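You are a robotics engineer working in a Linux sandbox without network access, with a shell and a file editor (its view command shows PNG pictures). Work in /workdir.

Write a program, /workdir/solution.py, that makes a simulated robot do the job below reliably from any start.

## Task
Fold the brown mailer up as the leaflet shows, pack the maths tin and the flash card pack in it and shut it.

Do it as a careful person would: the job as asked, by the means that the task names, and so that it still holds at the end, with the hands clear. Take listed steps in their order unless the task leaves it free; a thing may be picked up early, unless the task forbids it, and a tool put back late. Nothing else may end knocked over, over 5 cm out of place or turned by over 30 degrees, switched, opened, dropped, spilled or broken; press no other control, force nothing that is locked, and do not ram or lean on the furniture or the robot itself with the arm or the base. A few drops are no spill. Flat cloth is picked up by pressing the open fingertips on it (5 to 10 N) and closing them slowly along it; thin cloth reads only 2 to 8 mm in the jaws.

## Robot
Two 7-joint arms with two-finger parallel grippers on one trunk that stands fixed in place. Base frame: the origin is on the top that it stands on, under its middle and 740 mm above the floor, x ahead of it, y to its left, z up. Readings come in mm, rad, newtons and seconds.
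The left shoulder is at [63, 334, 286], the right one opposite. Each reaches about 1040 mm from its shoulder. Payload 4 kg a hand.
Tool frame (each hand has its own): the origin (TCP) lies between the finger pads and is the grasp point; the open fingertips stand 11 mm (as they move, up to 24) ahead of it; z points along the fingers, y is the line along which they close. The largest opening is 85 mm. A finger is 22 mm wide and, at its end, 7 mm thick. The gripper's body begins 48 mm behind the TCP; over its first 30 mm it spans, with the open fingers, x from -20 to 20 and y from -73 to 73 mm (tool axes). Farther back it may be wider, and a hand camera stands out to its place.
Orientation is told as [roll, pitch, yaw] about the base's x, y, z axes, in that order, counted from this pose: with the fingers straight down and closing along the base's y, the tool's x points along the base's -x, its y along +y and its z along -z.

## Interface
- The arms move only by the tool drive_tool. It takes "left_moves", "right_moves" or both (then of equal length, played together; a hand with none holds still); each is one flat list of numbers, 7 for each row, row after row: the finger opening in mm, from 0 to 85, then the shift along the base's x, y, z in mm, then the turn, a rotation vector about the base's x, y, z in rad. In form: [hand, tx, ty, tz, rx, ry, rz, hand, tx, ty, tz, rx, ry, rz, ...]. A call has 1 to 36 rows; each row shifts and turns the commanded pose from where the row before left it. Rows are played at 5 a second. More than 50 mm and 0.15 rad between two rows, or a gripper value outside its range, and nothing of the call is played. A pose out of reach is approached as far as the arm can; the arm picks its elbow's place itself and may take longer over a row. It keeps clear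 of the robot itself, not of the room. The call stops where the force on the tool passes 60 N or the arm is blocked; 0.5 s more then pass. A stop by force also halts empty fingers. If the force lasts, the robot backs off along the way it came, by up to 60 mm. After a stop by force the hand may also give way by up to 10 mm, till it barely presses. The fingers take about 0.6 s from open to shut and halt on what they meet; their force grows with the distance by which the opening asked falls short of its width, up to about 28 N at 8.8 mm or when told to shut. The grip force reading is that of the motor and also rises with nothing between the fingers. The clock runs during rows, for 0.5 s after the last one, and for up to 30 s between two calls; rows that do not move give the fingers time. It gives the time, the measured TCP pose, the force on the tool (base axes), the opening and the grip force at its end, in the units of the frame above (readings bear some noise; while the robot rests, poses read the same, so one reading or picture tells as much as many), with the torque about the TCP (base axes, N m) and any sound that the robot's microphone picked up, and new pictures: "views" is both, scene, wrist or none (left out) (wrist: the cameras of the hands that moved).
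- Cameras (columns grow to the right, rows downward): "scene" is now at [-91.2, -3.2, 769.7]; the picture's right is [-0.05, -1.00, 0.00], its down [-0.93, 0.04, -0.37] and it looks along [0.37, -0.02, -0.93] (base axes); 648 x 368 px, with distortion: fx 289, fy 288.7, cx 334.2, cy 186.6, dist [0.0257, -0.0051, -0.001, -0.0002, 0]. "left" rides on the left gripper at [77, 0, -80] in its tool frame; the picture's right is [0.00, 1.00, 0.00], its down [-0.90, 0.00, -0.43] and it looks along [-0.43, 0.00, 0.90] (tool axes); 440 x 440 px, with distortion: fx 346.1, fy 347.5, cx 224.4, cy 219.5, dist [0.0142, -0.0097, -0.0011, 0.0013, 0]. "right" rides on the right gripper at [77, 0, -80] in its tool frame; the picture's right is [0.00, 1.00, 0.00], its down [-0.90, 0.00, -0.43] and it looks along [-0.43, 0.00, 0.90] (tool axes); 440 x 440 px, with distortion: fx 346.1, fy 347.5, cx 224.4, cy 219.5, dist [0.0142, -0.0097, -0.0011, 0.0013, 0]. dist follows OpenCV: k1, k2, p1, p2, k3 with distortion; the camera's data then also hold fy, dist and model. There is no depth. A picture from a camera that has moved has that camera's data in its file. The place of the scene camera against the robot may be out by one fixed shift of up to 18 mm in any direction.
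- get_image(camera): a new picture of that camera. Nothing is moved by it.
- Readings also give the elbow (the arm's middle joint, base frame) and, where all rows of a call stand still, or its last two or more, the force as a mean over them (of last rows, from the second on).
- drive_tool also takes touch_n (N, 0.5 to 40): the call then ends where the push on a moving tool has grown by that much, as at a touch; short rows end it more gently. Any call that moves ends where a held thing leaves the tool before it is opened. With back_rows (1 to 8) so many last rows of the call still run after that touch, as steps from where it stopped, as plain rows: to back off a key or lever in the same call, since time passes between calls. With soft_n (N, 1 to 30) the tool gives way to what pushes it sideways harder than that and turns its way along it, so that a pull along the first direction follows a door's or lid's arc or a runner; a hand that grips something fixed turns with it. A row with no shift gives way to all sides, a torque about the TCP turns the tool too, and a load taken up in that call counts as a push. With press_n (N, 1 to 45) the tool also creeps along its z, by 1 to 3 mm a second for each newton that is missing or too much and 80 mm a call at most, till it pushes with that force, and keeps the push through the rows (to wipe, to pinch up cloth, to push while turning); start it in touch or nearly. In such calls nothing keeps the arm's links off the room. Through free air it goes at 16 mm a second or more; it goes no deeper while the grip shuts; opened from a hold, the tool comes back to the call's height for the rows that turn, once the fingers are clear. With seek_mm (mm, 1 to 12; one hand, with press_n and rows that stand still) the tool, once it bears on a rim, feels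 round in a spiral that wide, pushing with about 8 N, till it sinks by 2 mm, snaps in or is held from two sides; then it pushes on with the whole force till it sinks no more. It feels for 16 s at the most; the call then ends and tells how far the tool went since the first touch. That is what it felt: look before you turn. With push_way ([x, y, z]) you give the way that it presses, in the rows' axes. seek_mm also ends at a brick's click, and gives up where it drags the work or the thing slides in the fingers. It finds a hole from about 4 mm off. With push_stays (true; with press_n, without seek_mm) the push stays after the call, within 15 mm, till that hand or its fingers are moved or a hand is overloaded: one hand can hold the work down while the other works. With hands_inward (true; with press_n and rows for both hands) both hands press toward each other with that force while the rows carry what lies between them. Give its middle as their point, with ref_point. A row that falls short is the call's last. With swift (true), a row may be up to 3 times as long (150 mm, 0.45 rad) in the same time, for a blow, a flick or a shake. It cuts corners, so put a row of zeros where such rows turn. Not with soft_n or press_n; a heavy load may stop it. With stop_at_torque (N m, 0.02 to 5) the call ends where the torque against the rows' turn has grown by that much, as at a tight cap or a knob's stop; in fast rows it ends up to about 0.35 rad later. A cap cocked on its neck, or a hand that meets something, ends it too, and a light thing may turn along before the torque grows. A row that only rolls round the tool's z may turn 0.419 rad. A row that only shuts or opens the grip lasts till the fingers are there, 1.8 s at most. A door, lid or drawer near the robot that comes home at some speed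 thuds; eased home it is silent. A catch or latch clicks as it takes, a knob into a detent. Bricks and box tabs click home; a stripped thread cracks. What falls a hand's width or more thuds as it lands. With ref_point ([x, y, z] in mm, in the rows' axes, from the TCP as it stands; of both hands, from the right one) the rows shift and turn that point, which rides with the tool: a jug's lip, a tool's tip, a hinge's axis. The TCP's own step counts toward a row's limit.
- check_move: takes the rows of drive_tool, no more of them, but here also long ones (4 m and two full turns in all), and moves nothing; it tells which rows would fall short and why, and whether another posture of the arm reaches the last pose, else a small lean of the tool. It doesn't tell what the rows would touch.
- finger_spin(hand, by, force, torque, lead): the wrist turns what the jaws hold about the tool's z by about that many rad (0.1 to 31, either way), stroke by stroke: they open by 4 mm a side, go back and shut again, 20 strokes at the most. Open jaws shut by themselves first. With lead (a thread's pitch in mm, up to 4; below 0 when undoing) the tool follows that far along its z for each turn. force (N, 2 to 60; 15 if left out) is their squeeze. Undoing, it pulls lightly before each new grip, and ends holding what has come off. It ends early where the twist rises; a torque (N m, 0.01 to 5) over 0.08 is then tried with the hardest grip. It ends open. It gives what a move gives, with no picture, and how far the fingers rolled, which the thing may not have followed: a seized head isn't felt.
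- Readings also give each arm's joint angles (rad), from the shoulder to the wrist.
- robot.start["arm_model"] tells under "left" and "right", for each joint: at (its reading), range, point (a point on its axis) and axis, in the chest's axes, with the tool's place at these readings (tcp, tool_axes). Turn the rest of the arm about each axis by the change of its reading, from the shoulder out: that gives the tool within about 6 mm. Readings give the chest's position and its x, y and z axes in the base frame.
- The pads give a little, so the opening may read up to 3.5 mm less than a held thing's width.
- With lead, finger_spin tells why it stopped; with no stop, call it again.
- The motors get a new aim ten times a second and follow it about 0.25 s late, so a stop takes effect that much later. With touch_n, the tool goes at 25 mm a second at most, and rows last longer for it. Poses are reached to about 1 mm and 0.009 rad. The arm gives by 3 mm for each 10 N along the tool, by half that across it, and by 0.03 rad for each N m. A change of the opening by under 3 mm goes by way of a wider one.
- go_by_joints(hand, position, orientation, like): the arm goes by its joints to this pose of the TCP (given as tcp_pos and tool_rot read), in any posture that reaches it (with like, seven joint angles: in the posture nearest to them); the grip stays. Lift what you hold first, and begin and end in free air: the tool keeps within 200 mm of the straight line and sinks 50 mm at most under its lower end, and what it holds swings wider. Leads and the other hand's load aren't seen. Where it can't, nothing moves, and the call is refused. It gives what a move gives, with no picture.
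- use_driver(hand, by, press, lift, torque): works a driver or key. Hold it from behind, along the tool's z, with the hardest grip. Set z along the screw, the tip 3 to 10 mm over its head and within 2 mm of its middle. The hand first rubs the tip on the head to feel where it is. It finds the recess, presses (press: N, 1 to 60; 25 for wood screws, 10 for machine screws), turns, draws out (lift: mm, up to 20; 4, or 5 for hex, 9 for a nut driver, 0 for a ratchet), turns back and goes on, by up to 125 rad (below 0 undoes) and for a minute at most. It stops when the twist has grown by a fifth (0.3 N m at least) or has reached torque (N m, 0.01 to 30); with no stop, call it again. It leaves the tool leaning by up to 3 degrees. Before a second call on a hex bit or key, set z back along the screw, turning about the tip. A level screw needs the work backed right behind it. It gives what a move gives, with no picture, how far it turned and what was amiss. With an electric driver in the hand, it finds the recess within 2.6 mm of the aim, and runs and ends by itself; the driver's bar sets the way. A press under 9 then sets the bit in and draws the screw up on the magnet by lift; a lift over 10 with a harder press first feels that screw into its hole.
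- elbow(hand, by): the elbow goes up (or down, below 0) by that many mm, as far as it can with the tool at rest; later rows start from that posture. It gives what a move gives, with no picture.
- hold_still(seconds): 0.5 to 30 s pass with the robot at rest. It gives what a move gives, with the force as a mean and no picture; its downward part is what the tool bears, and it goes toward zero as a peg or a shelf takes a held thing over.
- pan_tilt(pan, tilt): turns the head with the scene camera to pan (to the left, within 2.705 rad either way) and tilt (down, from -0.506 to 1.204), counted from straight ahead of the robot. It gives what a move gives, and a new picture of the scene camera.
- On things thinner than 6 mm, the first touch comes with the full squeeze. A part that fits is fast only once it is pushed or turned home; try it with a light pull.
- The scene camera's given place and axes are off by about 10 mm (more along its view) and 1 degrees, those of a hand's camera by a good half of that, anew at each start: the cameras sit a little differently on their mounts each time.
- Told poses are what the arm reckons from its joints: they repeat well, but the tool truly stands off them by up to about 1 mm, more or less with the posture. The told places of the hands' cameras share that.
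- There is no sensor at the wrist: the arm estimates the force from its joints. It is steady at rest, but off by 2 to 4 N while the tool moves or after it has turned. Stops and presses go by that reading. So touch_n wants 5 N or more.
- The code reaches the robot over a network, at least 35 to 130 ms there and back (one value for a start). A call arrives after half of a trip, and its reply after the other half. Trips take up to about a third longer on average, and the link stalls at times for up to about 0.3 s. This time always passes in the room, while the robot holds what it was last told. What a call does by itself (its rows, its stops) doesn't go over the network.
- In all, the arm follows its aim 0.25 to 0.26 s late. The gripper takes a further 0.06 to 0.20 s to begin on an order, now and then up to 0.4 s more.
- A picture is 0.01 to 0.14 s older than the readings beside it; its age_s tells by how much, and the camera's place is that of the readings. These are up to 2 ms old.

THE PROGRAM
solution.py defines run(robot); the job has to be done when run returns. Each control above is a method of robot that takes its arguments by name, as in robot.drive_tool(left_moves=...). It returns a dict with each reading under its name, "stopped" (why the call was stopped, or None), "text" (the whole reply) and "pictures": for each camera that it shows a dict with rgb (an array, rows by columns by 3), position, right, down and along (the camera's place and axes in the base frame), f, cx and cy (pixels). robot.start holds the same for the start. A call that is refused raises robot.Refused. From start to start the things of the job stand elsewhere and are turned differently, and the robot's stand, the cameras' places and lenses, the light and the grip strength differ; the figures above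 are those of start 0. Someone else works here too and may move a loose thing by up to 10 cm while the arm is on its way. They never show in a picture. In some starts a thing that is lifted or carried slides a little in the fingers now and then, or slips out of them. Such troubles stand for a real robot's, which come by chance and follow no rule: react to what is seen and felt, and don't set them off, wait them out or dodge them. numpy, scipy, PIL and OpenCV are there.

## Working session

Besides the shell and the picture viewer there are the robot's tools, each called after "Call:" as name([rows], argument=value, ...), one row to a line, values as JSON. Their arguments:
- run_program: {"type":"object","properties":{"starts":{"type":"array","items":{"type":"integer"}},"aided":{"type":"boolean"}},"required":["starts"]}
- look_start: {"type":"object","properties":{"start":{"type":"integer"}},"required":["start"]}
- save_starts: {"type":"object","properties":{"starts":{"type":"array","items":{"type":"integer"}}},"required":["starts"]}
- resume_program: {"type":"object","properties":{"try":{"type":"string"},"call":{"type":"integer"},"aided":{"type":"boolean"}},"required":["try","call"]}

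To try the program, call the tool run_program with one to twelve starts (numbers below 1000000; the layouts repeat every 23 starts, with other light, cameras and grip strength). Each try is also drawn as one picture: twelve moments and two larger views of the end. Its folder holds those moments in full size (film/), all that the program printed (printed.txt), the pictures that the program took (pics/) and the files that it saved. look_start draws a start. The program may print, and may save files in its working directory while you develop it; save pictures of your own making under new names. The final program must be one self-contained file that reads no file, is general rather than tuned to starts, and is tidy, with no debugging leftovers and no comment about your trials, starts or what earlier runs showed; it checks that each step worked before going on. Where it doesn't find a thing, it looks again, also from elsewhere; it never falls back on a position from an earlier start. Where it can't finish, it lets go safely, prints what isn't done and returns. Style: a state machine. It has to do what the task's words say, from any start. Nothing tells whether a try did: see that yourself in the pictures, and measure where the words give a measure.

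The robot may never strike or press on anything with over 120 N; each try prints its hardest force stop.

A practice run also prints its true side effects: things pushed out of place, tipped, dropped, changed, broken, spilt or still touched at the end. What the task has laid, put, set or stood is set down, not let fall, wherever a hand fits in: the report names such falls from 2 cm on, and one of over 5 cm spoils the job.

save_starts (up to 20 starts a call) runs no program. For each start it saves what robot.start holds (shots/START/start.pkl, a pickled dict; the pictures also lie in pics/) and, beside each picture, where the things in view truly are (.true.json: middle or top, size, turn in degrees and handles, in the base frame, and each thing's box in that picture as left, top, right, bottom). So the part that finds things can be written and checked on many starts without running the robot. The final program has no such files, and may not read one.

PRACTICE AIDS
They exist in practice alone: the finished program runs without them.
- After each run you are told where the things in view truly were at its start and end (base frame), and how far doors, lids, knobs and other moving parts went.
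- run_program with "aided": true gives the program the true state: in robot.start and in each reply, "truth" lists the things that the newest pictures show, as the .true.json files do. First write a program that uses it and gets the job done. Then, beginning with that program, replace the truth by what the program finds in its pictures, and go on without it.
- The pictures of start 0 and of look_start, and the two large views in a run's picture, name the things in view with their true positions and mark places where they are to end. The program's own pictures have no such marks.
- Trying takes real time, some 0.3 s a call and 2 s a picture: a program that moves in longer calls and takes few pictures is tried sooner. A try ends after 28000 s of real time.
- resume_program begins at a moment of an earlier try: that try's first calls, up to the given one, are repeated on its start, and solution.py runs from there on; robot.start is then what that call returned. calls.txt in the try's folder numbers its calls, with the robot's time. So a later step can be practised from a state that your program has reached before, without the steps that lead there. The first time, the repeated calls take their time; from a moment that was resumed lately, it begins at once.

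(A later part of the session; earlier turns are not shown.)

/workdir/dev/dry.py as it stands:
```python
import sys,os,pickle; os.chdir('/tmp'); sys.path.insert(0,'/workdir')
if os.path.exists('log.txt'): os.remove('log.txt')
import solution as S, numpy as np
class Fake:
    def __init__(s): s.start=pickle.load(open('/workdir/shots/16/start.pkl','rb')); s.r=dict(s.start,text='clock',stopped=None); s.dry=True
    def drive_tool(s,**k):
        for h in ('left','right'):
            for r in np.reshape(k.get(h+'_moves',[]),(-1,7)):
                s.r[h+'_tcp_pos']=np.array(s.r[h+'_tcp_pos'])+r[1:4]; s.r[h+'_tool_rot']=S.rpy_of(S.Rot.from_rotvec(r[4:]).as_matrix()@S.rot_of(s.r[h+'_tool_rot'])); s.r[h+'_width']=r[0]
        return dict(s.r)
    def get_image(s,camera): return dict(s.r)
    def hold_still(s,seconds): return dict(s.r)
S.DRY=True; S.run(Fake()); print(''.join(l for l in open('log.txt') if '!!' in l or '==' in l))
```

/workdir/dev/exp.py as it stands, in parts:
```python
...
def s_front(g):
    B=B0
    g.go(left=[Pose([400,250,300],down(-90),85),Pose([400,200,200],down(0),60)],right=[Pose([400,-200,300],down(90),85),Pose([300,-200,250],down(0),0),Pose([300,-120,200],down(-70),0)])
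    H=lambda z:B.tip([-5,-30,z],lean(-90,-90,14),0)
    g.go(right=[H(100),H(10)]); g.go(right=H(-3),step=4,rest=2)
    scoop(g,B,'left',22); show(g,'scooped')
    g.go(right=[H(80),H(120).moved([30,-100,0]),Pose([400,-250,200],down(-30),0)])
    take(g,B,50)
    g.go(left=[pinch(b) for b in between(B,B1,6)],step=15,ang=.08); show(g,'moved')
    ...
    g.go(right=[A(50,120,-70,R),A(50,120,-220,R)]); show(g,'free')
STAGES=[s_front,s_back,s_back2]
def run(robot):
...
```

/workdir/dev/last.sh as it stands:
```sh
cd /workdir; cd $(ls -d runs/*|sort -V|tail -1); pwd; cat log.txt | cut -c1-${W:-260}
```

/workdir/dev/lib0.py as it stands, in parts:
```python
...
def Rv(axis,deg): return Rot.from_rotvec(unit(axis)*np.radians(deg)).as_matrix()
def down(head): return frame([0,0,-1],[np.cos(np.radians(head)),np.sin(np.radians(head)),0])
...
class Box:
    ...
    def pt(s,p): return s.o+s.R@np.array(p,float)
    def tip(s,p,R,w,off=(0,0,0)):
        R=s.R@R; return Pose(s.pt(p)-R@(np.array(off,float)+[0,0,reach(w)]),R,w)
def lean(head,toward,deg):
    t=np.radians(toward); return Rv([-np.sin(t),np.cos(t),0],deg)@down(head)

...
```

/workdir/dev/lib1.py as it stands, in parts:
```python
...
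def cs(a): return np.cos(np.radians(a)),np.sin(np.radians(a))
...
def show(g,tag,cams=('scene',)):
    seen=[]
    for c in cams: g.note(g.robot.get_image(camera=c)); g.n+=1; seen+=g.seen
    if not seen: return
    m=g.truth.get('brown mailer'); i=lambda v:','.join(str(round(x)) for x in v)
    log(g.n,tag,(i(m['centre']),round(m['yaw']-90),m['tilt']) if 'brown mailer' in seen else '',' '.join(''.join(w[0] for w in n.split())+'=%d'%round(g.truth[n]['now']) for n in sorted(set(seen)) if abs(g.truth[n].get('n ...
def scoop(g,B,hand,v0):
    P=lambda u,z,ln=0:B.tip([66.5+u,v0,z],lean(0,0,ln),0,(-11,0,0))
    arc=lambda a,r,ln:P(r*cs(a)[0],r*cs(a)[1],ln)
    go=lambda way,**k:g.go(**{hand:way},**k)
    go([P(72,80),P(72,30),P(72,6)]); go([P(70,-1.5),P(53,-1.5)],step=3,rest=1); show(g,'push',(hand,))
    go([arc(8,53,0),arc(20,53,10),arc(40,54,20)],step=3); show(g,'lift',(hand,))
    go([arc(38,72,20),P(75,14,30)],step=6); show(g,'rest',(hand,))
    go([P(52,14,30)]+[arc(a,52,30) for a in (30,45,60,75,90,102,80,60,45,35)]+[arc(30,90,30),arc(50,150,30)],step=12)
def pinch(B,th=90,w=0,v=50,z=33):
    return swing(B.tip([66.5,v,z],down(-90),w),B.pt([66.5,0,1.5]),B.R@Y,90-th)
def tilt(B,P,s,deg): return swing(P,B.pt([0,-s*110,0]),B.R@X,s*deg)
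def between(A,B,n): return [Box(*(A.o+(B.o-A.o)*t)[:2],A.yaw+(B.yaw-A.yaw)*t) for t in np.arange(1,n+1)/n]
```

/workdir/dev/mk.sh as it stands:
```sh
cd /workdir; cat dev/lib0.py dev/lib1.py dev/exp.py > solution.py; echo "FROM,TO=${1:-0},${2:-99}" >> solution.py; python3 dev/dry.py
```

Call:
resume_program(try="023_start16", call=3, aided=true)

```text
start 16: the program ran to its end; ended at 105 s after 45 calls; force stops 0; side effects: kit box is still touched; picture: runs/025_start16/film.png
truly, at the start (base frame, mm): brown mailer middle [171.0, 14.0, 2.0], turned 100.0 degrees; maths tin middle [202.0, -367.0, 9.0], turned -158.0 degrees; brown mailer inside top [167.0, 13.0, 3.0], turned 100.0 degrees; flash card pack middle [217.0, 353.0, 9.0], turned 176.0 degrees; brown mailer left front ear middle [290.0, -103.0, 2.0], turned to -0.0 degrees (shut 90.0, open 0.0); brown mailer left inner wall middle [207.0, -192.0, 2.0], turned to 0.0 degrees (shut 90.0, open 0.0); brown mailer left wall top middle [201.0, -159.0, 2.0], turned to 0.0 degrees (shut 90.0, open 0.0); brown mailer front wall middle [268.0, 30.0, 2.0], turned to 0.0 degrees (shut 90.0, open 0.0); brown mailer left outer wall middle [195.0, -124.0, 2.0], turned to 0.0 degrees (shut 90.0, open 0.0); brown mailer right front ear middle [244.0, 163.0, 2.0], turned to -0.0 degrees (shut 90.0, open 0.0); brown mailer right outer wall middle [147.0, 152.0, 2.0], turned to 0.0 degrees (shut 90.0, open 0.0); brown mailer right wall top middle [141.0, 186.0, 2.0], turned to 0.0 degrees (shut 90.0, open 0.0); brown mailer left back ear middle [99.0, -136.0, 2.0], turned to 0.0 degrees (shut 90.0, open 0.0); brown mailer right inner wall middle [136.0, 220.0, 2.0], turned to 0.0 degrees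 (shut 90.0, open 0.0)
truly, at the end (base frame, mm): brown mailer middle [170.0, 14.0, 2.0], turned 100.0 degrees; maths tin middle [202.0, -367.0, 9.0], turned -158.0 degrees; brown mailer inside top [166.0, 13.0, 3.0], turned 100.0 degrees; flash card pack middle [217.0, 353.0, 9.0], turned 176.0 degrees; brown mailer front wall middle [266.0, 32.0, 2.0], turned to 1.1 degrees (shut 90.0, open 0.0); brown mailer back wall middle [73.0, -4.0, 2.0], turned to 0.0 degrees (shut 90.0, open 0.0); brown mailer left outer wall middle [195.0, -124.0, 2.0], turned to 0.0 degrees (shut 90.0, open 0.0); brown mailer right front ear middle [241.0, 164.0, 2.0], turned to 0.0 degrees (shut 90.0, open 0.0); brown mailer left back ear middle [99.0, -136.0, 2.0], turned to 0.0 degrees (shut 90.0, open 0.0); brown mailer left wall top middle [202.0, -158.0, 2.0], turned to -0.0 degrees (shut 90.0, open 0.0); brown mailer left inner wall middle [208.0, -192.0, 2.0], turned to -0.0 degrees (shut 90.0, open 0.0); brown mailer right outer wall middle [145.0, 151.0, 2.0], turned to 0.0 degrees (shut 90.0, open 0.0); brown mailer lid middle [-21.0, -21.0, 2.0], turned to -0.0 degrees (shut 90.0, open 0.0); brown mailer right back ear middle [50.0, 129.0, 2.0], turned to 0.0 degrees (shut 90.0, open 0.0); brown mailer left lid wing middle [-1.0, -140.0, 2.0], turned to 0.0 degrees (shut 90.0, open 0.0); brown mailer right wall top middle [138.0, 186.0, 2.0], turned to -0.0 degrees (shut 90.0, open 0.0)
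truly, parts that move: brown mailer left front ear turns from 90 (shut) to 0 (open) degrees: -0 at the start, -0 to -0 on the way, 0 at the end; brown mailer left inner wall turns from 90 (shut) to 0 (open) degrees: 0 at the start, 0 to 0 on the way, -0 at the end; brown mailer left wall top turns from 90 (shut) to 0 (open) degrees: 0 at the start, 0 to 0 on the way, -0 at the end; brown mailer front wall turns from 90 (shut) to 0 (open) degrees: 0 at the start, 0 to 9.1 on the way, 1.1 at the end; brown mailer left outer wall turns from 90 (shut) to 0 (open) degrees: 0 at the start, 0 to 0 on the way, 0 at the end; brown mailer right front ear turns from 90 (shut) to 0 (open) degrees: -0 at the start, -0 to -0 on the way, 0 at the end; brown mailer right outer wall turns from 90 (shut) to 0 (open) degrees: 0 at the start, 0 to 0 on the way, 0 at the end; brown mailer right wall top turns from 90 (shut) to 0 (open) degrees: 0 at the start, 0 to 0 on the way, -0 at the end
```

```bash
W=200 . /workdir/dev/last.sh
```

```text
/workdir/runs/025_start16
0 0 0 0 [63.5  0.1] [13.8  3. ] a=0.0 | [62.3  9.1] [9.4 3.4] a=6.5 | [171.0, 14.0, 2.0]
0 0 -2 0 [62.9  0.1] [10.3  8. ] a=0.0 | [60.7  9.4] [4.1 7.3] a=0.7 | [171.0, 14.0, 2.0]
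0 2 0 0 [62.8  0.2] [7.5 3.2] a=0.0 | [59.9  9.5] [2.3 3.7] a=0.5 | [171.0, 14.0, 2.0]
1 0 0 0 [62.8  0. ] [9.6 0.4] a=1.0 | [61.6  9.5] [ 5.4 -0.4] a=8.9 | [170.0, 14.0, 2.0]
1 2 1 0.5 [62.5  1.2] [ 5.2 -1. ] a=0.9 | [61.2 10.4] [ 1.9 -0.6] a=0.5 | [171.0, 14.0, 2.0]
1 3 -1 -0.5 [63.3  0.2] [3.7 2.6] a=1.3 | [62.6  9.6] [ 1.6 -1.4] a=0.8 | [171.0, 14.0, 2.0]
1 -2 0 0 [62.4  0.8] [9.9 0.1] a=1.2 | [61.2  9.9] [ 5.1 -2.5] a=9.1 | [170.0, 14.0, 2.0]
0 0 -4 0 [62.6  0.2] [7.5 6.4] a=0.0 | [61.8  9.2] [2.3 8.8] a=1.3 | [170.0, 14.0, 2.0]
```

```bash
cd /workdir; python3 - <<'E'
s=open('dev/lib1.py').read()
a=s.index('def scoop'); b=s.index('def pinch')
s=s[:a]+'''def scoop(g,B,hand,v0,m=-1):
    def P(f,u,z,yaw,roll,ln):
        R=Rv(Z,m*yaw)@Rv(Y,ln)@Rv(X,m*roll)@down(0); f*=m
        return B.tip([66.5+u,v0+f*33.5,z],R,60,(-11,-f*33.5,0))
    go=lambda way,**k:g.go(**{hand:way},**k)
    go([P(1,72,z,4,-.7,-1) for z in (80,30,6)]); go([P(1,70,-1.2,4,-.7,-1),P(1,56.5,-1.2,4,-.7,-1)],step=3,rest=1)
    go([P(1,56,4.5,4,4.5,-1),P(1,56,5,0,4.7,-1),P(-1,56,-.5,-4,4.7,0)]+[P(-1,54,22*cs(l)[1]-.5,-4,4.7,l) for l in (8,16,25,33)],step=2,ang=.04); show(g,'pivot',(hand,))
    arc=lambda a,r:P(-1,r*cs(a)[0],r*cs(a)[1],0,0,35)
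    go([P(-1,52,16,-4,4.7,35),arc(30,52)],step=3,ang=.05)
    go([arc(a,52) for a in (45,60,75,90,102,80,60,45,35)]+[arc(30,90),arc(50,150)],step=12)
'''+s[b:]
open('dev/lib1.py','w').write(s)
s=open('dev/exp.py').read().replace("scoop(g,B,'left',22)","scoop(g,B,'left',12)")
open('dev/exp.py','w').write(s)
E
sh dev/mk.sh
```

```text
== 0 s_front ends at call 15
== 1 s_back ends at call 37
== 2 s_back2 ends at call 55
```

Call:
run_program(starts=[16], aided=true)

```text
start 16: the program ran to its end; ended at 90 s after 55 calls; force stops 0; side effects: kit box front is still touched; picture: runs/026_start16/film.png
truly, at the start (base frame, mm): brown mailer middle [171.0, 14.0, 2.0], turned 100.0 degrees; maths tin middle [202.0, -367.0, 9.0], turned -158.0 degrees; brown mailer inside top [167.0, 13.0, 3.0], turned 100.0 degrees; flash card pack middle [217.0, 353.0, 9.0], turned 176.0 degrees; brown mailer left front ear middle [290.0, -103.0, 2.0], turned to -0.0 degrees (shut 90.0, open 0.0); brown mailer left inner wall middle [207.0, -192.0, 2.0], turned to 0.0 degrees (shut 90.0, open 0.0); brown mailer left wall top middle [201.0, -159.0, 2.0], turned to 0.0 degrees (shut 90.0, open 0.0); brown mailer front wall middle [268.0, 30.0, 2.0], turned to 0.0 degrees (shut 90.0, open 0.0); brown mailer left outer wall middle [195.0, -124.0, 2.0], turned to 0.0 degrees (shut 90.0, open 0.0); brown mailer right front ear middle [244.0, 163.0, 2.0], turned to -0.0 degrees (shut 90.0, open 0.0); brown mailer right outer wall middle [147.0, 152.0, 2.0], turned to 0.0 degrees (shut 90.0, open 0.0); brown mailer right wall top middle [141.0, 186.0, 2.0], turned to 0.0 degrees (shut 90.0, open 0.0); brown mailer left back ear middle [99.0, -136.0, 2.0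], turned to 0.0 degrees (shut 90.0, open 0.0); brown mailer right inner wall middle [136.0, 220.0, 2.0], turned to 0.0 degrees (shut 90.0, open 0.0)
truly, at the end (base frame, mm): brown mailer middle [260.0, 13.0, 2.0], turned 145.0 degrees; maths tin middle [202.0, -367.0, 9.0], turned -158.0 degrees; brown mailer inside top [258.0, 10.0, 4.0], turned 145.0 degrees; flash card pack middle [217.0, 353.0, 9.0], turned 176.0 degrees; brown mailer front wall middle [298.0, 68.0, 34.0], turned to 88.8 degrees (shut 90.0, open 0.0); brown mailer right front ear middle [188.0, 145.0, 33.0], turned to -0.0 degrees (shut 90.0, open 0.0); brown mailer right outer wall middle [145.0, 93.0, 2.0], turned to 0.2 degrees (shut 90.0, open 0.0); brown mailer left lid wing middle [288.0, -155.0, 119.0], turned to 18.8 degrees (shut 90.0, open 0.0); brown mailer left back ear middle [324.0, -131.0, 28.0], turned to -1.2 degrees (shut 90.0, open 0.0); brown mailer right wall top middle [117.0, 113.0, 2.0], turned to 0.9 degrees (shut 90.0, open 0.0); brown mailer back wall middle [213.0, -54.0, 29.0], turned to 61.7 degrees (shut 90.0, open 0.0); brown mailer right back ear middle [103.0, 23.0, 28.0], turned to -1.3 degrees (shut 90.0, open 0.0); brown mailer left front ear middle [409.0, -10.0, 33.0], turned to 0.0 degrees (shut 90.0, open 0.0); brown mailer left inner wall middle [432.0, -107.0, 3.0], turned to 0.0 degrees (shut 90.0, open 0.0); brown mailer right inner wall middle [89.0, 133.0, 3.0], turned to 0.4 degrees (shut 90.0, open 0.0); brown mailer left wall top middle [404.0, -87.0, 3.0], turned to 0.0 degrees (shut 90.0, open 0.0)
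truly, parts that move: brown mailer left front ear turns from 90 (shut) to 0 (open) degrees: -0 at the start, -0 to -0 on the way, 0 at the end; brown mailer left inner wall turns from 90 (shut) to 0 (open) degrees: 0 at the start, 0 to 0 on the way, 0 at the end; brown mailer left wall top turns from 90 (shut) to 0 (open) degrees: 0 at the start, 0 to 0 on the way, 0 at the end; brown mailer front wall turns from 90 (shut) to 0 (open) degrees: 0 at the start, 0 to 89.8 on the way, 88.8 at the end; brown mailer left outer wall turns from 90 (shut) to 0 (open) degrees: 0 at the start, 0 to 0.5 on the way, 0.3 at the end; brown mailer right front ear turns from 90 (shut) to 0 (open) degrees: -0 at the start, -0 to -0 on the way, -0 at the end; brown mailer right outer wall turns from 90 (shut) to 0 (open) degrees: 0 at the start, 0 to 2.2 on the way, 0.2 at the end; brown mailer right wall top turns from 90 (shut) to 0 (open) degrees: 0 at the start, 0 to 3.7 on the way, 0.9 at the end
```

```bash
W=240 . /workdir/dev/last.sh
```

```text
/workdir/runs/026_start16
7 pivot ('168,13,2', 11, 0) fw=14 | l e 1,0,0 F 5,-4,0 w 60.5 r e -1,-1,9 F 0,-3,30 w 0.0
10 scooped ('168,13,2', 11, 0) fw=45 | l e -1,-1,1 F 2,-4,0 w 60.5 r e -1,-1,9 F 1,-2,29 w 0.0
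13 pinched ('170,15,2', 10, 0) fw=90 | l e -1,-1,2 F 3,-2,2 w 2.7 r e 0,0,-1 F 6,0,2 w 0.0
15 moved ('261,10,2', 55, 0) fw=89 | l e 0,-1,2 F 3,-2,2 w 3.2 r e 0,0,-1 F 8,0,2 w 0.0
== 0 s_front ends at call 15
17 tilt ('256,14,17', 55, 6) fw=90 rwt=4 | l e -1,-1,1 F 3,-1,3 w 2.7 r e 1,0,0 F 2,2,0 w 0.0
19 under ('255,15,17', 55, 6) fw=90 llw=4 rwt=4 | l e -2,0,0 F 2,0,3 w 2.7 r e 4,-2,2 F 6,-3,12 w 0.0
21 released ('257,13,10', 53, 5) fw=50 llw=4 | l e 0,0,2 F 2,-3,0 w 50.0 r e 4,-2,2 F 4,-2,12 w 0.0
24 hold ('257,12,2', 53, 0) bw=9 fw=49 llw=12 l=4 | l e 0,-1,6 F 3,-1,14 w 0.0 r e 3,-2,2 F 5,-1,11 w 0.0
26 20 ('257,12,2', 53, 0) bw=18 fw=49 llw=17 l=8 | l e 0,-1,7 F 2,-1,15 w 0.0 r e 1,0,-2 F 2,1,-2 w 0.0
28 45 ('256,12,2', 53, 0) bw=46 fw=49 llw=17 l=8 | l e 0,-1,6 F 2,-2,14 w 0.0 r e 1,-1,-1 F -2,0,0 w 0.0
30 70 ('256,12,2', 53, 0) bw=74 fw=49 llw=18 l=6 | l e 0,-1,6 F 1,-1,14 w 0.0 r e 2,-1,-1 F 3,-1,0 w 0.0
32 85 ('256,12,2', 53, 0) bw=89 fw=49 llw=19 l=6 | l e 0,-1,6 F 2,-1,15 w 0.0 r e 2,-1,0 F 3,-1,3 w 0.0
34 free ('256,12,2', 53, 0) bw=35 fw=49 llw=6 | l e 0,-1,6 F 2,-1,15 w 0.0 r e 1,-1,0 F 1,2,3 w 0.0
37 pinched ('261,13,2', 55, 1) bw=33 fw=89 llw=6 | l e 1,0,1 F 3,-3,0 w 2.7 r e 1,-1,0 F 2,3,1 w 0.0
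== 1 s_back ends at call 37
39 in ('252,15,2', 50, 0) bw=38 fw=90 llw=44 | l e -2,2,1 F 1,0,-1 w 4.3 r e 2,-2,-1 F 0,-1,-3 w 0.0
41 60 ('261,13,3', 55, 1) bw=65 fw=89 llw=22 l=3 | l e 0,0,1 F 3,-1,-2 w 2.7 r e 2,-1,-1 F -2,1,0 w 0.0
43 85 ('261,13,3', 55, 1) bw=88 fw=90 llw=19 l=4 | l e 0,0,0 F 4,-1,-2 w 3.2 r e 2,-1,-1 F -3,-1,-1 w 0.0
45 105 ('262,13,2', 56, 0) bw=109 fw=72 llw=19 l=4 | l e 1,0,1 F 4,-1,-1 w 3.2 r e 3,-2,-1 F -3,-2,-1 w 0.0
47 120 ('262,14,2', 56, 0) bw=124 fw=55 llw=19 l=4 | l e 1,0,0 F 4,0,-2 w 3.2 r e 2,-1,-1 F -3,0,0 w 0.0
49 135 ('262,14,2', 56, 0) bw=137 fw=45 llw=19 l=9 | l e 1,1,1 F 4,1,-4 w 3.2 r e 3,-2,0 F -1,-2,6 w 0.0
51 105 ('261,14,2', 55, 0) bw=110 fw=71 llw=19 l=4 | l e 1,1,1 F 3,-1,0 w 3.2 r e 2,-1,-1 F -1,2,-1 w 0.0
53 60 ('260,13,2', 55, 1) bw=68 fw=89 llw=19 | l e 1,0,1 F 2,-2,1 w 2.7 r e 1,-1,-1 F -1,1,-1 w 0.0
55 free ('260,13,2', 55, 1) bw=62 fw=89 llw=19 | l e 1,0,1 F 3,-2,1 w 2.7 r e 2,-2,-1 F 0,2,0 w 0.0
== 2 s_back2 ends at call 55
```

```bash
cd /workdir; python3 - <<'E'
s=open('dev/lib1.py').read().replace("B.pt([0,-s*110,0])","B.pt([0,-s*pv,0])").replace("def tilt(B,P,s,deg)","def tilt(B,P,s,deg,pv=240)")
s+='''
HAND={-1:'right',1:'left'}
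def ears(g,B,s,back=-86,front=66.5):
    go=lambda way,**k:g.go(**{HAND[s]:way},**k)
    R=lean(90*s,90*s,38)
    for e,u0 in ((1,front),(-1,back)):
        up=(abs(u0)-66.5)*.6
        E=lambda a,r=42,dz=0:B.tip([u0-e*r*cs(a)[1],s*(101+r*cs(a)[0]),28+up*max(0,cs(a)[1])+dz],R,0)
        go([E(-25,110,50),E(-30,80),E(-45)]); go([E(a) for a in (0,30,60,90,115,135)],step=12); show(g,'ear')
        go([E(a) for a in (115,90,60,35)]+[E(30,90)],step=15); show(g,'ear free')
def side(g,B,s,up,dn):
    h,o=HAND[s],HAND[-s]
    go=lambda way,**k:g.go(**{h:way},**k)
    T=lambda x,z,hd=90,ln=42,w=0:B.tip([0,s*(108.2+x),z],lean(hd*s,90*s,ln),w,(0,s*w/2,0))
    A=lambda a,r,**k:T(r*cs(a)[0],r*cs(a)[1],**k)
    go([T(170,70)]); g.go(**{o:up,h:T(165,10)},ang=.06); show(g,'tilt')
    go(T(106,10),step=15); g.go(**{o:dn},ang=.05,step=15); show(g,'under')
    go([A(a,102) for a in (20,40,60,78)],step=15); show(g,'up')
    go([A(78,100,hd=0),T(14,96,0,42,40)]); show(g,'yawed')
    for x,z,ln in ((-8,92,35),(-22,78,30),(-30,62,22),(-33,45,12),(-34,28,0)):
        go(T(x,z,0,ln,40),step=8,ang=.07); show(g,z,('scene',h))
    S=lambda w,x,z:B.tip([0,s*(108.2+x),z],down(0),w)
    go([S(25,-9,20)],step=4); show(g,'25',('scene',h))
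    go([S(12,-4,16),S(0,-3.5,16)],step=4,rest=3); show(g,'shut',('scene',h))
'''
open('dev/lib1.py','w').write(s)
s=open('dev/exp.py').read()
s=s.replace("STAGES=[s_front,s_back,s_back2]","""def off(B,u,v): return Box(*B.pt([u,v,0])[:2],B.yaw)
def s_ears1(g):
    g.go(left=[pinch(b) for b in between(B1,B2,4)],right=B2.tip([0,-260,120],lean(-90,-90,38),0),step=25,ang=.1); show(g,'moved')
    ears(g,off(B2,0,5),-1)
def s_side1(g): side(g,off(B2,0,5),-1,tilt(B2,pinch(B2),-1,8),pinch(B2,z=29))
STAGES=[s_front,s_back,s_back2,s_ears1,s_side1]""")
open('dev/exp.py','w').write(s)
E
sh dev/mk.sh 3
```

```text
== 0 s_front ends at call 15
== 1 s_back ends at call 37
== 2 s_back2 ends at call 55
   !! wrist near shoulder right 193
   !! wrist near shoulder right 193
   !! wrist near shoulder right 233
== 3 s_ears1 ends at call 67
== 4 s_side1 ends at call 98
```

```bash
cd /workdir; python3 - <<'E'
s=open('dev/exp.py').read()
a=s.index('def s_ears1'); b=s.index('STAGES=')
s=s[:a]+'''def s_ears1(g):
    ears(g,off(B1,0,5),-1)
    g.go(left=[pinch(b) for b in between(B1,B2,4)],right=[b.tip([0,-260,120],lean(-90,-90,38),0) for b in between(B1,B2,4)],step=25,ang=.1); show(g,'moved')
def s_side1(g): side(g,off(B2,0,5),-1,tilt(B2,pinch(B2),-1,8),pinch(B2,z=29))
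'''+s[b:]
open('dev/exp.py','w').write(s)
E
sh dev/mk.sh 3
```

```text
== 0 s_front ends at call 15
== 1 s_back ends at call 37
== 2 s_back2 ends at call 55
== 3 s_ears1 ends at call 67
== 4 s_side1 ends at call 98
```

Call:
resume_program(try="026_start16", call=55, aided=true)

```text
start 16: the program ran to its end; ended at 91 s after 1 calls; force stops 0; side effects: kit box front is still touched; picture: runs/027_start16/film.png
truly, at the start (base frame, mm): brown mailer middle [171.0, 14.0, 2.0], turned 100.0 degrees; maths tin middle [202.0, -367.0, 9.0], turned -158.0 degrees; brown mailer inside top [167.0, 13.0, 3.0], turned 100.0 degrees; flash card pack middle [217.0, 353.0, 9.0], turned 176.0 degrees; brown mailer left front ear middle [290.0, -103.0, 2.0], turned to -0.0 degrees (shut 90.0, open 0.0); brown mailer left inner wall middle [207.0, -192.0, 2.0], turned to 0.0 degrees (shut 90.0, open 0.0); brown mailer left wall top middle [201.0, -159.0, 2.0], turned to 0.0 degrees (shut 90.0, open 0.0); brown mailer front wall middle [268.0, 30.0, 2.0], turned to 0.0 degrees (shut 90.0, open 0.0); brown mailer left outer wall middle [195.0, -124.0, 2.0], turned to 0.0 degrees (shut 90.0, open 0.0); brown mailer right front ear middle [244.0, 163.0, 2.0], turned to -0.0 degrees (shut 90.0, open 0.0); brown mailer right outer wall middle [147.0, 152.0, 2.0], turned to 0.0 degrees (shut 90.0, open 0.0); brown mailer right wall top middle [141.0, 186.0, 2.0], turned to 0.0 degrees (shut 90.0, open 0.0); brown mailer left back ear middle [99.0, -136.0, 2.0], turned to 0.0 degrees (shut 90.0, open 0.0); brown mailer right inner wall middle [136.0, 220.0, 2.0], turned to 0.0 degrees (shut 90.0, open 0.0)
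truly, at the end (base frame, mm): brown mailer middle [260.0, 13.0, 2.0], turned 145.0 degrees; maths tin middle [202.0, -367.0, 9.0], turned -158.0 degrees; brown mailer inside top [258.0, 10.0, 4.0], turned 145.0 degrees; flash card pack middle [217.0, 353.0, 9.0], turned 176.0 degrees; brown mailer front wall middle [298.0, 68.0, 34.0], turned to 88.8 degrees (shut 90.0, open 0.0); brown mailer right front ear middle [188.0, 145.0, 33.0], turned to -0.0 degrees (shut 90.0, open 0.0); brown mailer left lid wing middle [288.0, -155.0, 119.0], turned to 18.8 degrees (shut 90.0, open 0.0); brown mailer right outer wall middle [145.0, 93.0, 2.0], turned to 0.2 degrees (shut 90.0, open 0.0); brown mailer left back ear middle [324.0, -131.0, 28.0], turned to -1.2 degrees (shut 90.0, open 0.0); brown mailer left inner wall middle [432.0, -107.0, 3.0], turned to 0.0 degrees (shut 90.0, open 0.0); brown mailer right wall top middle [117.0, 113.0, 2.0], turned to 0.9 degrees (shut 90.0, open 0.0); brown mailer left wall top middle [403.0, -87.0, 3.0], turned to 0.0 degrees (shut 90.0, open 0.0); brown mailer back wall middle [213.0, -54.0, 29.0], turned to 61.7 degrees (shut 90.0, open 0.0); brown mailer left outer wall middle [375.0, -67.0, 2.0], turned to 0.3 degrees (shut 90.0, open 0.0); brown mailer right back ear middle [103.0, 23.0, 28.0], turned to -1.3 degrees (shut 90.0, open 0.0); brown mailer left front ear middle [409.0, -10.0, 33.0], turned to 0.0 degrees (shut 90.0, open 0.0)
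truly, parts that move: brown mailer left front ear turns from 90 (shut) to 0 (open) degrees: -0 at the start, -0 to -0 on the way, 0 at the end; brown mailer left inner wall turns from 90 (shut) to 0 (open) degrees: 0 at the start, 0 to 0 on the way, 0 at the end; brown mailer left wall top turns from 90 (shut) to 0 (open) degrees: 0 at the start, 0 to 0 on the way, 0 at the end; brown mailer front wall turns from 90 (shut) to 0 (open) degrees: 0 at the start, 0 to 89.8 on the way, 88.8 at the end; brown mailer left outer wall turns from 90 (shut) to 0 (open) degrees: 0 at the start, 0 to 0.5 on the way, 0.3 at the end; brown mailer right front ear turns from 90 (shut) to 0 (open) degrees: -0 at the start, -0 to -0 on the way, -0 at the end; brown mailer right outer wall turns from 90 (shut) to 0 (open) degrees: 0 at the start, 0 to 2.2 on the way, 0.2 at the end; brown mailer right wall top turns from 90 (shut) to 0 (open) degrees: 0 at the start, 0 to 3.7 on the way, 0.9 at the end
```

```bash
W=240 . /workdir/dev/last.sh
```

```text
/workdir/runs/027_start16
1    >> ['right hand out of reach, approached as far as the arm can: row 3 (row 3: joint 6, 7 at its end (1 is at the shoulder); short by 14.0 mm and 0.087 rad)']
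```

```bash
cd /workdir; ls; echo; cat dev/lib0.py
```

```text
dev
pics
runs
shots
solution.py
start0

import numpy as np, cv2, pickle
from scipy.spatial.transform import Rotation as Rot
R0=np.diag([-1.,1.,-1.])
def rot_of(rpy): return Rot.from_euler('xyz',rpy).as_matrix()@R0
def rpy_of(R): return Rot.from_matrix(R@R0).as_euler('xyz')
def unit(v): v=np.array(v,float); return v/np.linalg.norm(v)
def look_pose(cam,target,up):
    al=unit(np.array(target,float)-cam); dn=-np.array(up,float); dn=unit(dn-al*(dn@al)); rt=np.cross(dn,al)
    C=np.array([[0,1,0],[-.9025,0,-.4307],[-.4307,0,.9025]]).T
    R=np.array([rt,dn,al]).T@C.T
    return np.array(cam)-R@[77,0,-80],R
def project(pic,P):
    d=np.asarray(P,float)-np.asarray(pic['position']); z=d@pic['along']; x=d@pic['right']/z; y=d@pic['down']/z
    k1,k2,p1,p2,k3=pic['dist']; r2=np.minimum(x*x+y*y,4); k=1+r2*(k1+r2*(k2+r2*k3))
    return np.stack([pic['cx']+pic['f']*(x*k+2*p1*x*y+p2*(r2+2*x*x)),pic['cy']+pic['fy']*(y*k+p1*(r2+2*y*y)+2*p2*x*y)],-1)+np.where(z>0,0,1e5)[...,None]
np.set_printoptions(precision=1,suppress=True,linewidth=200)
def log(*a):
    with open('log.txt','a') as f: print(*a,file=f)
def frame(z,x):
    z=unit(z); x=np.array(x,float); x=unit(x-z*(x@z)); return np.array([x,np.cross(z,x),z]).T
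def Rv(axis,deg): return Rot.from_rotvec(unit(axis)*np.radians(deg)).as_matrix()
def down(head): return frame([0,0,-1],[np.cos(np.radians(head)),np.sin(np.radians(head)),0])
class Pose:
    def __init__(s,p,R,w): s.p=np.array(p,float); s.R=R; s.w=float(w)
    def moved(s,d): return Pose(s.p+d,s.R,s.w)
    def grip(s,w): return Pose(s.p,s.R,w)
    def at(s,z): return Pose([s.p[0],s.p[1],z],s.R,s.w)
def turn(a,b): return Rot.from_matrix(b.R@a.R.T).as_rotvec()
def blend(a,b,t): return Pose(a.p+(b.p-a.p)*t,Rot.from_rotvec(turn(a,b)*t).as_matrix()@a.R,a.w+(b.w-a.w)*t)
def nrows(a,b,step,ang): return int(max(1,np.ceil(np.linalg.norm(b.p-a.p)/step),np.ceil(np.linalg.norm(turn(a,b))/ang),np.ceil(abs(a.w-b.w)/30)))
class Rig:
    def __init__(s,robot):
        s.robot=robot; s.r=robot.start; s.cmd={}; s.truth={}; s.sync(); s.n=0; s.note(s.r)
    def meas(s,h): return Pose(s.r[h+'_tcp_pos'],rot_of(s.r[h+'_tool_rot']),min(85,max(0,s.r[h+'_width'])))
    def sync(s,hands=('left','right')):
        for h in hands:
            m=s.meas(h); s.cmd[h]=m.grip(s.cmd[h].w) if h in s.cmd else m
    def note(s,r):
        s.seen=[]
        for t in r.get('truth') or []:
            n=t['name'].replace('brown mailer ',''); s.truth[n]=t; s.seen.append(n)
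    def F(s,h): return np.array(s.r[h+'_contact_force'])
    def status(s,tag,hands=('left','right')):
        for h in hands:
            m=s.meas(h); log(f"{s.n} {tag} t={s.r['clock']} {h[0]} p",m.p,'err',m.p-s.cmd[h].p,'%.1fd'%np.degrees(np.linalg.norm(turn(m,s.cmd[h]))),'F',s.F(h),'w',s.r[h+'_width'],'q',np.array(s.r[h+'_joint angles']),(s.r['stopped'] or '')[:110])
    def go(s,left=None,right=None,step=40,ang=0.14,rest=0,tag='',**o):
        ways={h:(w if isinstance(w,list) else [w]) for h,w in (('left',left),('right',right)) if w is not None}
        rows={h:[s.cmd[h]] for h in ways}
        for k in range(max(map(len,ways.values()))):
            leg={h:(rows[h][-1],w[min(k,len(w)-1)]) for h,w in ways.items()}
            n=max(nrows(a,b,step,ang) for a,b in leg.values())
            for h,(a,b) in leg.items(): rows[h]+=[blend(a,b,(i+1)/n) for i in range(n)]
        for h in rows: rows[h]+=[rows[h][-1]]*rest
        N=len(rows[h])-1
        for h,r in rows.items():
            d=min(np.linalg.norm(P.p-P.R[:,2]*309.5-[63,334 if h=='left' else -334,286]) for P in r)
            if d<248: log('   !! wrist near shoulder',h,round(d))
        gaps=[clearance(*[rows[h][i] if h in rows else s.cmd[h] for h in ('left','right')]) for i in range(N+1)]
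        for j,(n,lim) in enumerate((('hands',8),('post',8),('table',-3))):
            v=[x[j] for x in gaps]
            if min(v)<lim: log('   !! call',s.n+1,tag,n,round(min(v)),'row',int(np.argmin(v)),'of',N)
        for i in range(0,N,36):
            mv={}
            for h,r in rows.items():
                r=r[i:i+37]; mv[h+'_moves']=[float(x) for a,b in zip(r,r[1:]) for x in (b.w,*(b.p-a.p),*turn(a,b))]; s.cmd[h]=r[-1]
            s.r=s.robot.drive_tool(**mv,**o); s.n+=1
            ex=[l for l in s.r['text'].split('\n') if not l.startswith(('left_','right_','clock','chest','head','pictures','stops so','left joints allow','right joints allow'))]
            if tag or s.r['stopped']: s.status(tag,ways)
            if ex and ex!=getattr(s,'ex',0): log(s.n,'   >>',ex)
            s.ex=ex
            if s.r['stopped'] or 'short' in s.r['text']: s.sync(); raise Halt()
        if 'press_n' in o: s.sync(ways)
        return s.r['stopped']
    def look(s,*cams):
        out=[];seen=[]
        for c in cams:
            r=s.robot.get_image(camera=c); s.n+=1; s.note(r); out.append(r['pictures'][c]); seen+=s.seen
        m=s.truth.get('brown mailer')
        if m: log(s.n,'   LOOK',cams,m['centre'],m['yaw'],m['tilt'],'' if 'brown mailer' in seen else '(old)',{''.join(w[0] for w in n.split()):s.truth[n]['now'] for n in sorted(set(seen)) if abs(s.truth[n].get('now',0))>.25})
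        return out
def reach(w): return 23.8+57.15*(np.sqrt(1-(w/114.3-0.11)**2)-0.994)
class Box:
    def __init__(s,x,y,yaw): s.o=np.array([x,y,0.]); s.yaw=yaw; s.R=Rv([0,0,1],yaw)
    def pt(s,p): return s.o+s.R@np.array(p,float)
    def tip(s,p,R,w,off=(0,0,0)):
        R=s.R@R; return Pose(s.pt(p)-R@(np.array(off,float)+[0,0,reach(w)]),R,w)
def lean(head,toward,deg):
    t=np.radians(toward); return Rv([-np.sin(t),np.cos(t),0],deg)@down(head)

def spheres(P):
    w=P.w; S=[(0,0,z,42) for z in range(-100,-350,-35)]+[(72,0,-85,28),(52,0,-172,22),(0,0,-62,21)]
    for k in (-1,1): S+=[(0,k*(w/2+6),0,10),(0,k*(w/2+6),-15,11),(0,k*(22+.35*w),-35,16),(0,k*52,-62,21),(0,k*25,-62,21),(52,k*28,-172,22)]
    S=np.array(S,float); return S[:,:3]@P.R.T+P.p,S[:,3]
POST=np.array([(0,0,z,25) for z in range(20,800,30)]+[(0,0,0,43),(25,0,140,28),(48,0,140,28)]+[(60,k*332,z,48) for k in (-1,1) for z in range(0,320,40)],float)
def clearance(L,R):
    (a,ra),(b,rb)=spheres(L),spheres(R); c,rc=np.vstack([a,b]),np.r_[ra,rb]
    d=lambda a,ra,b,rb:(np.linalg.norm(a[:,None]-b,axis=2)-ra[:,None]-rb).min()
    return d(a,ra,b,rb),d(c,rc,POST[:,:3],POST[:,3]),(c[:,2]-rc).min()

class Halt(Exception): pass
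DRY=False
```

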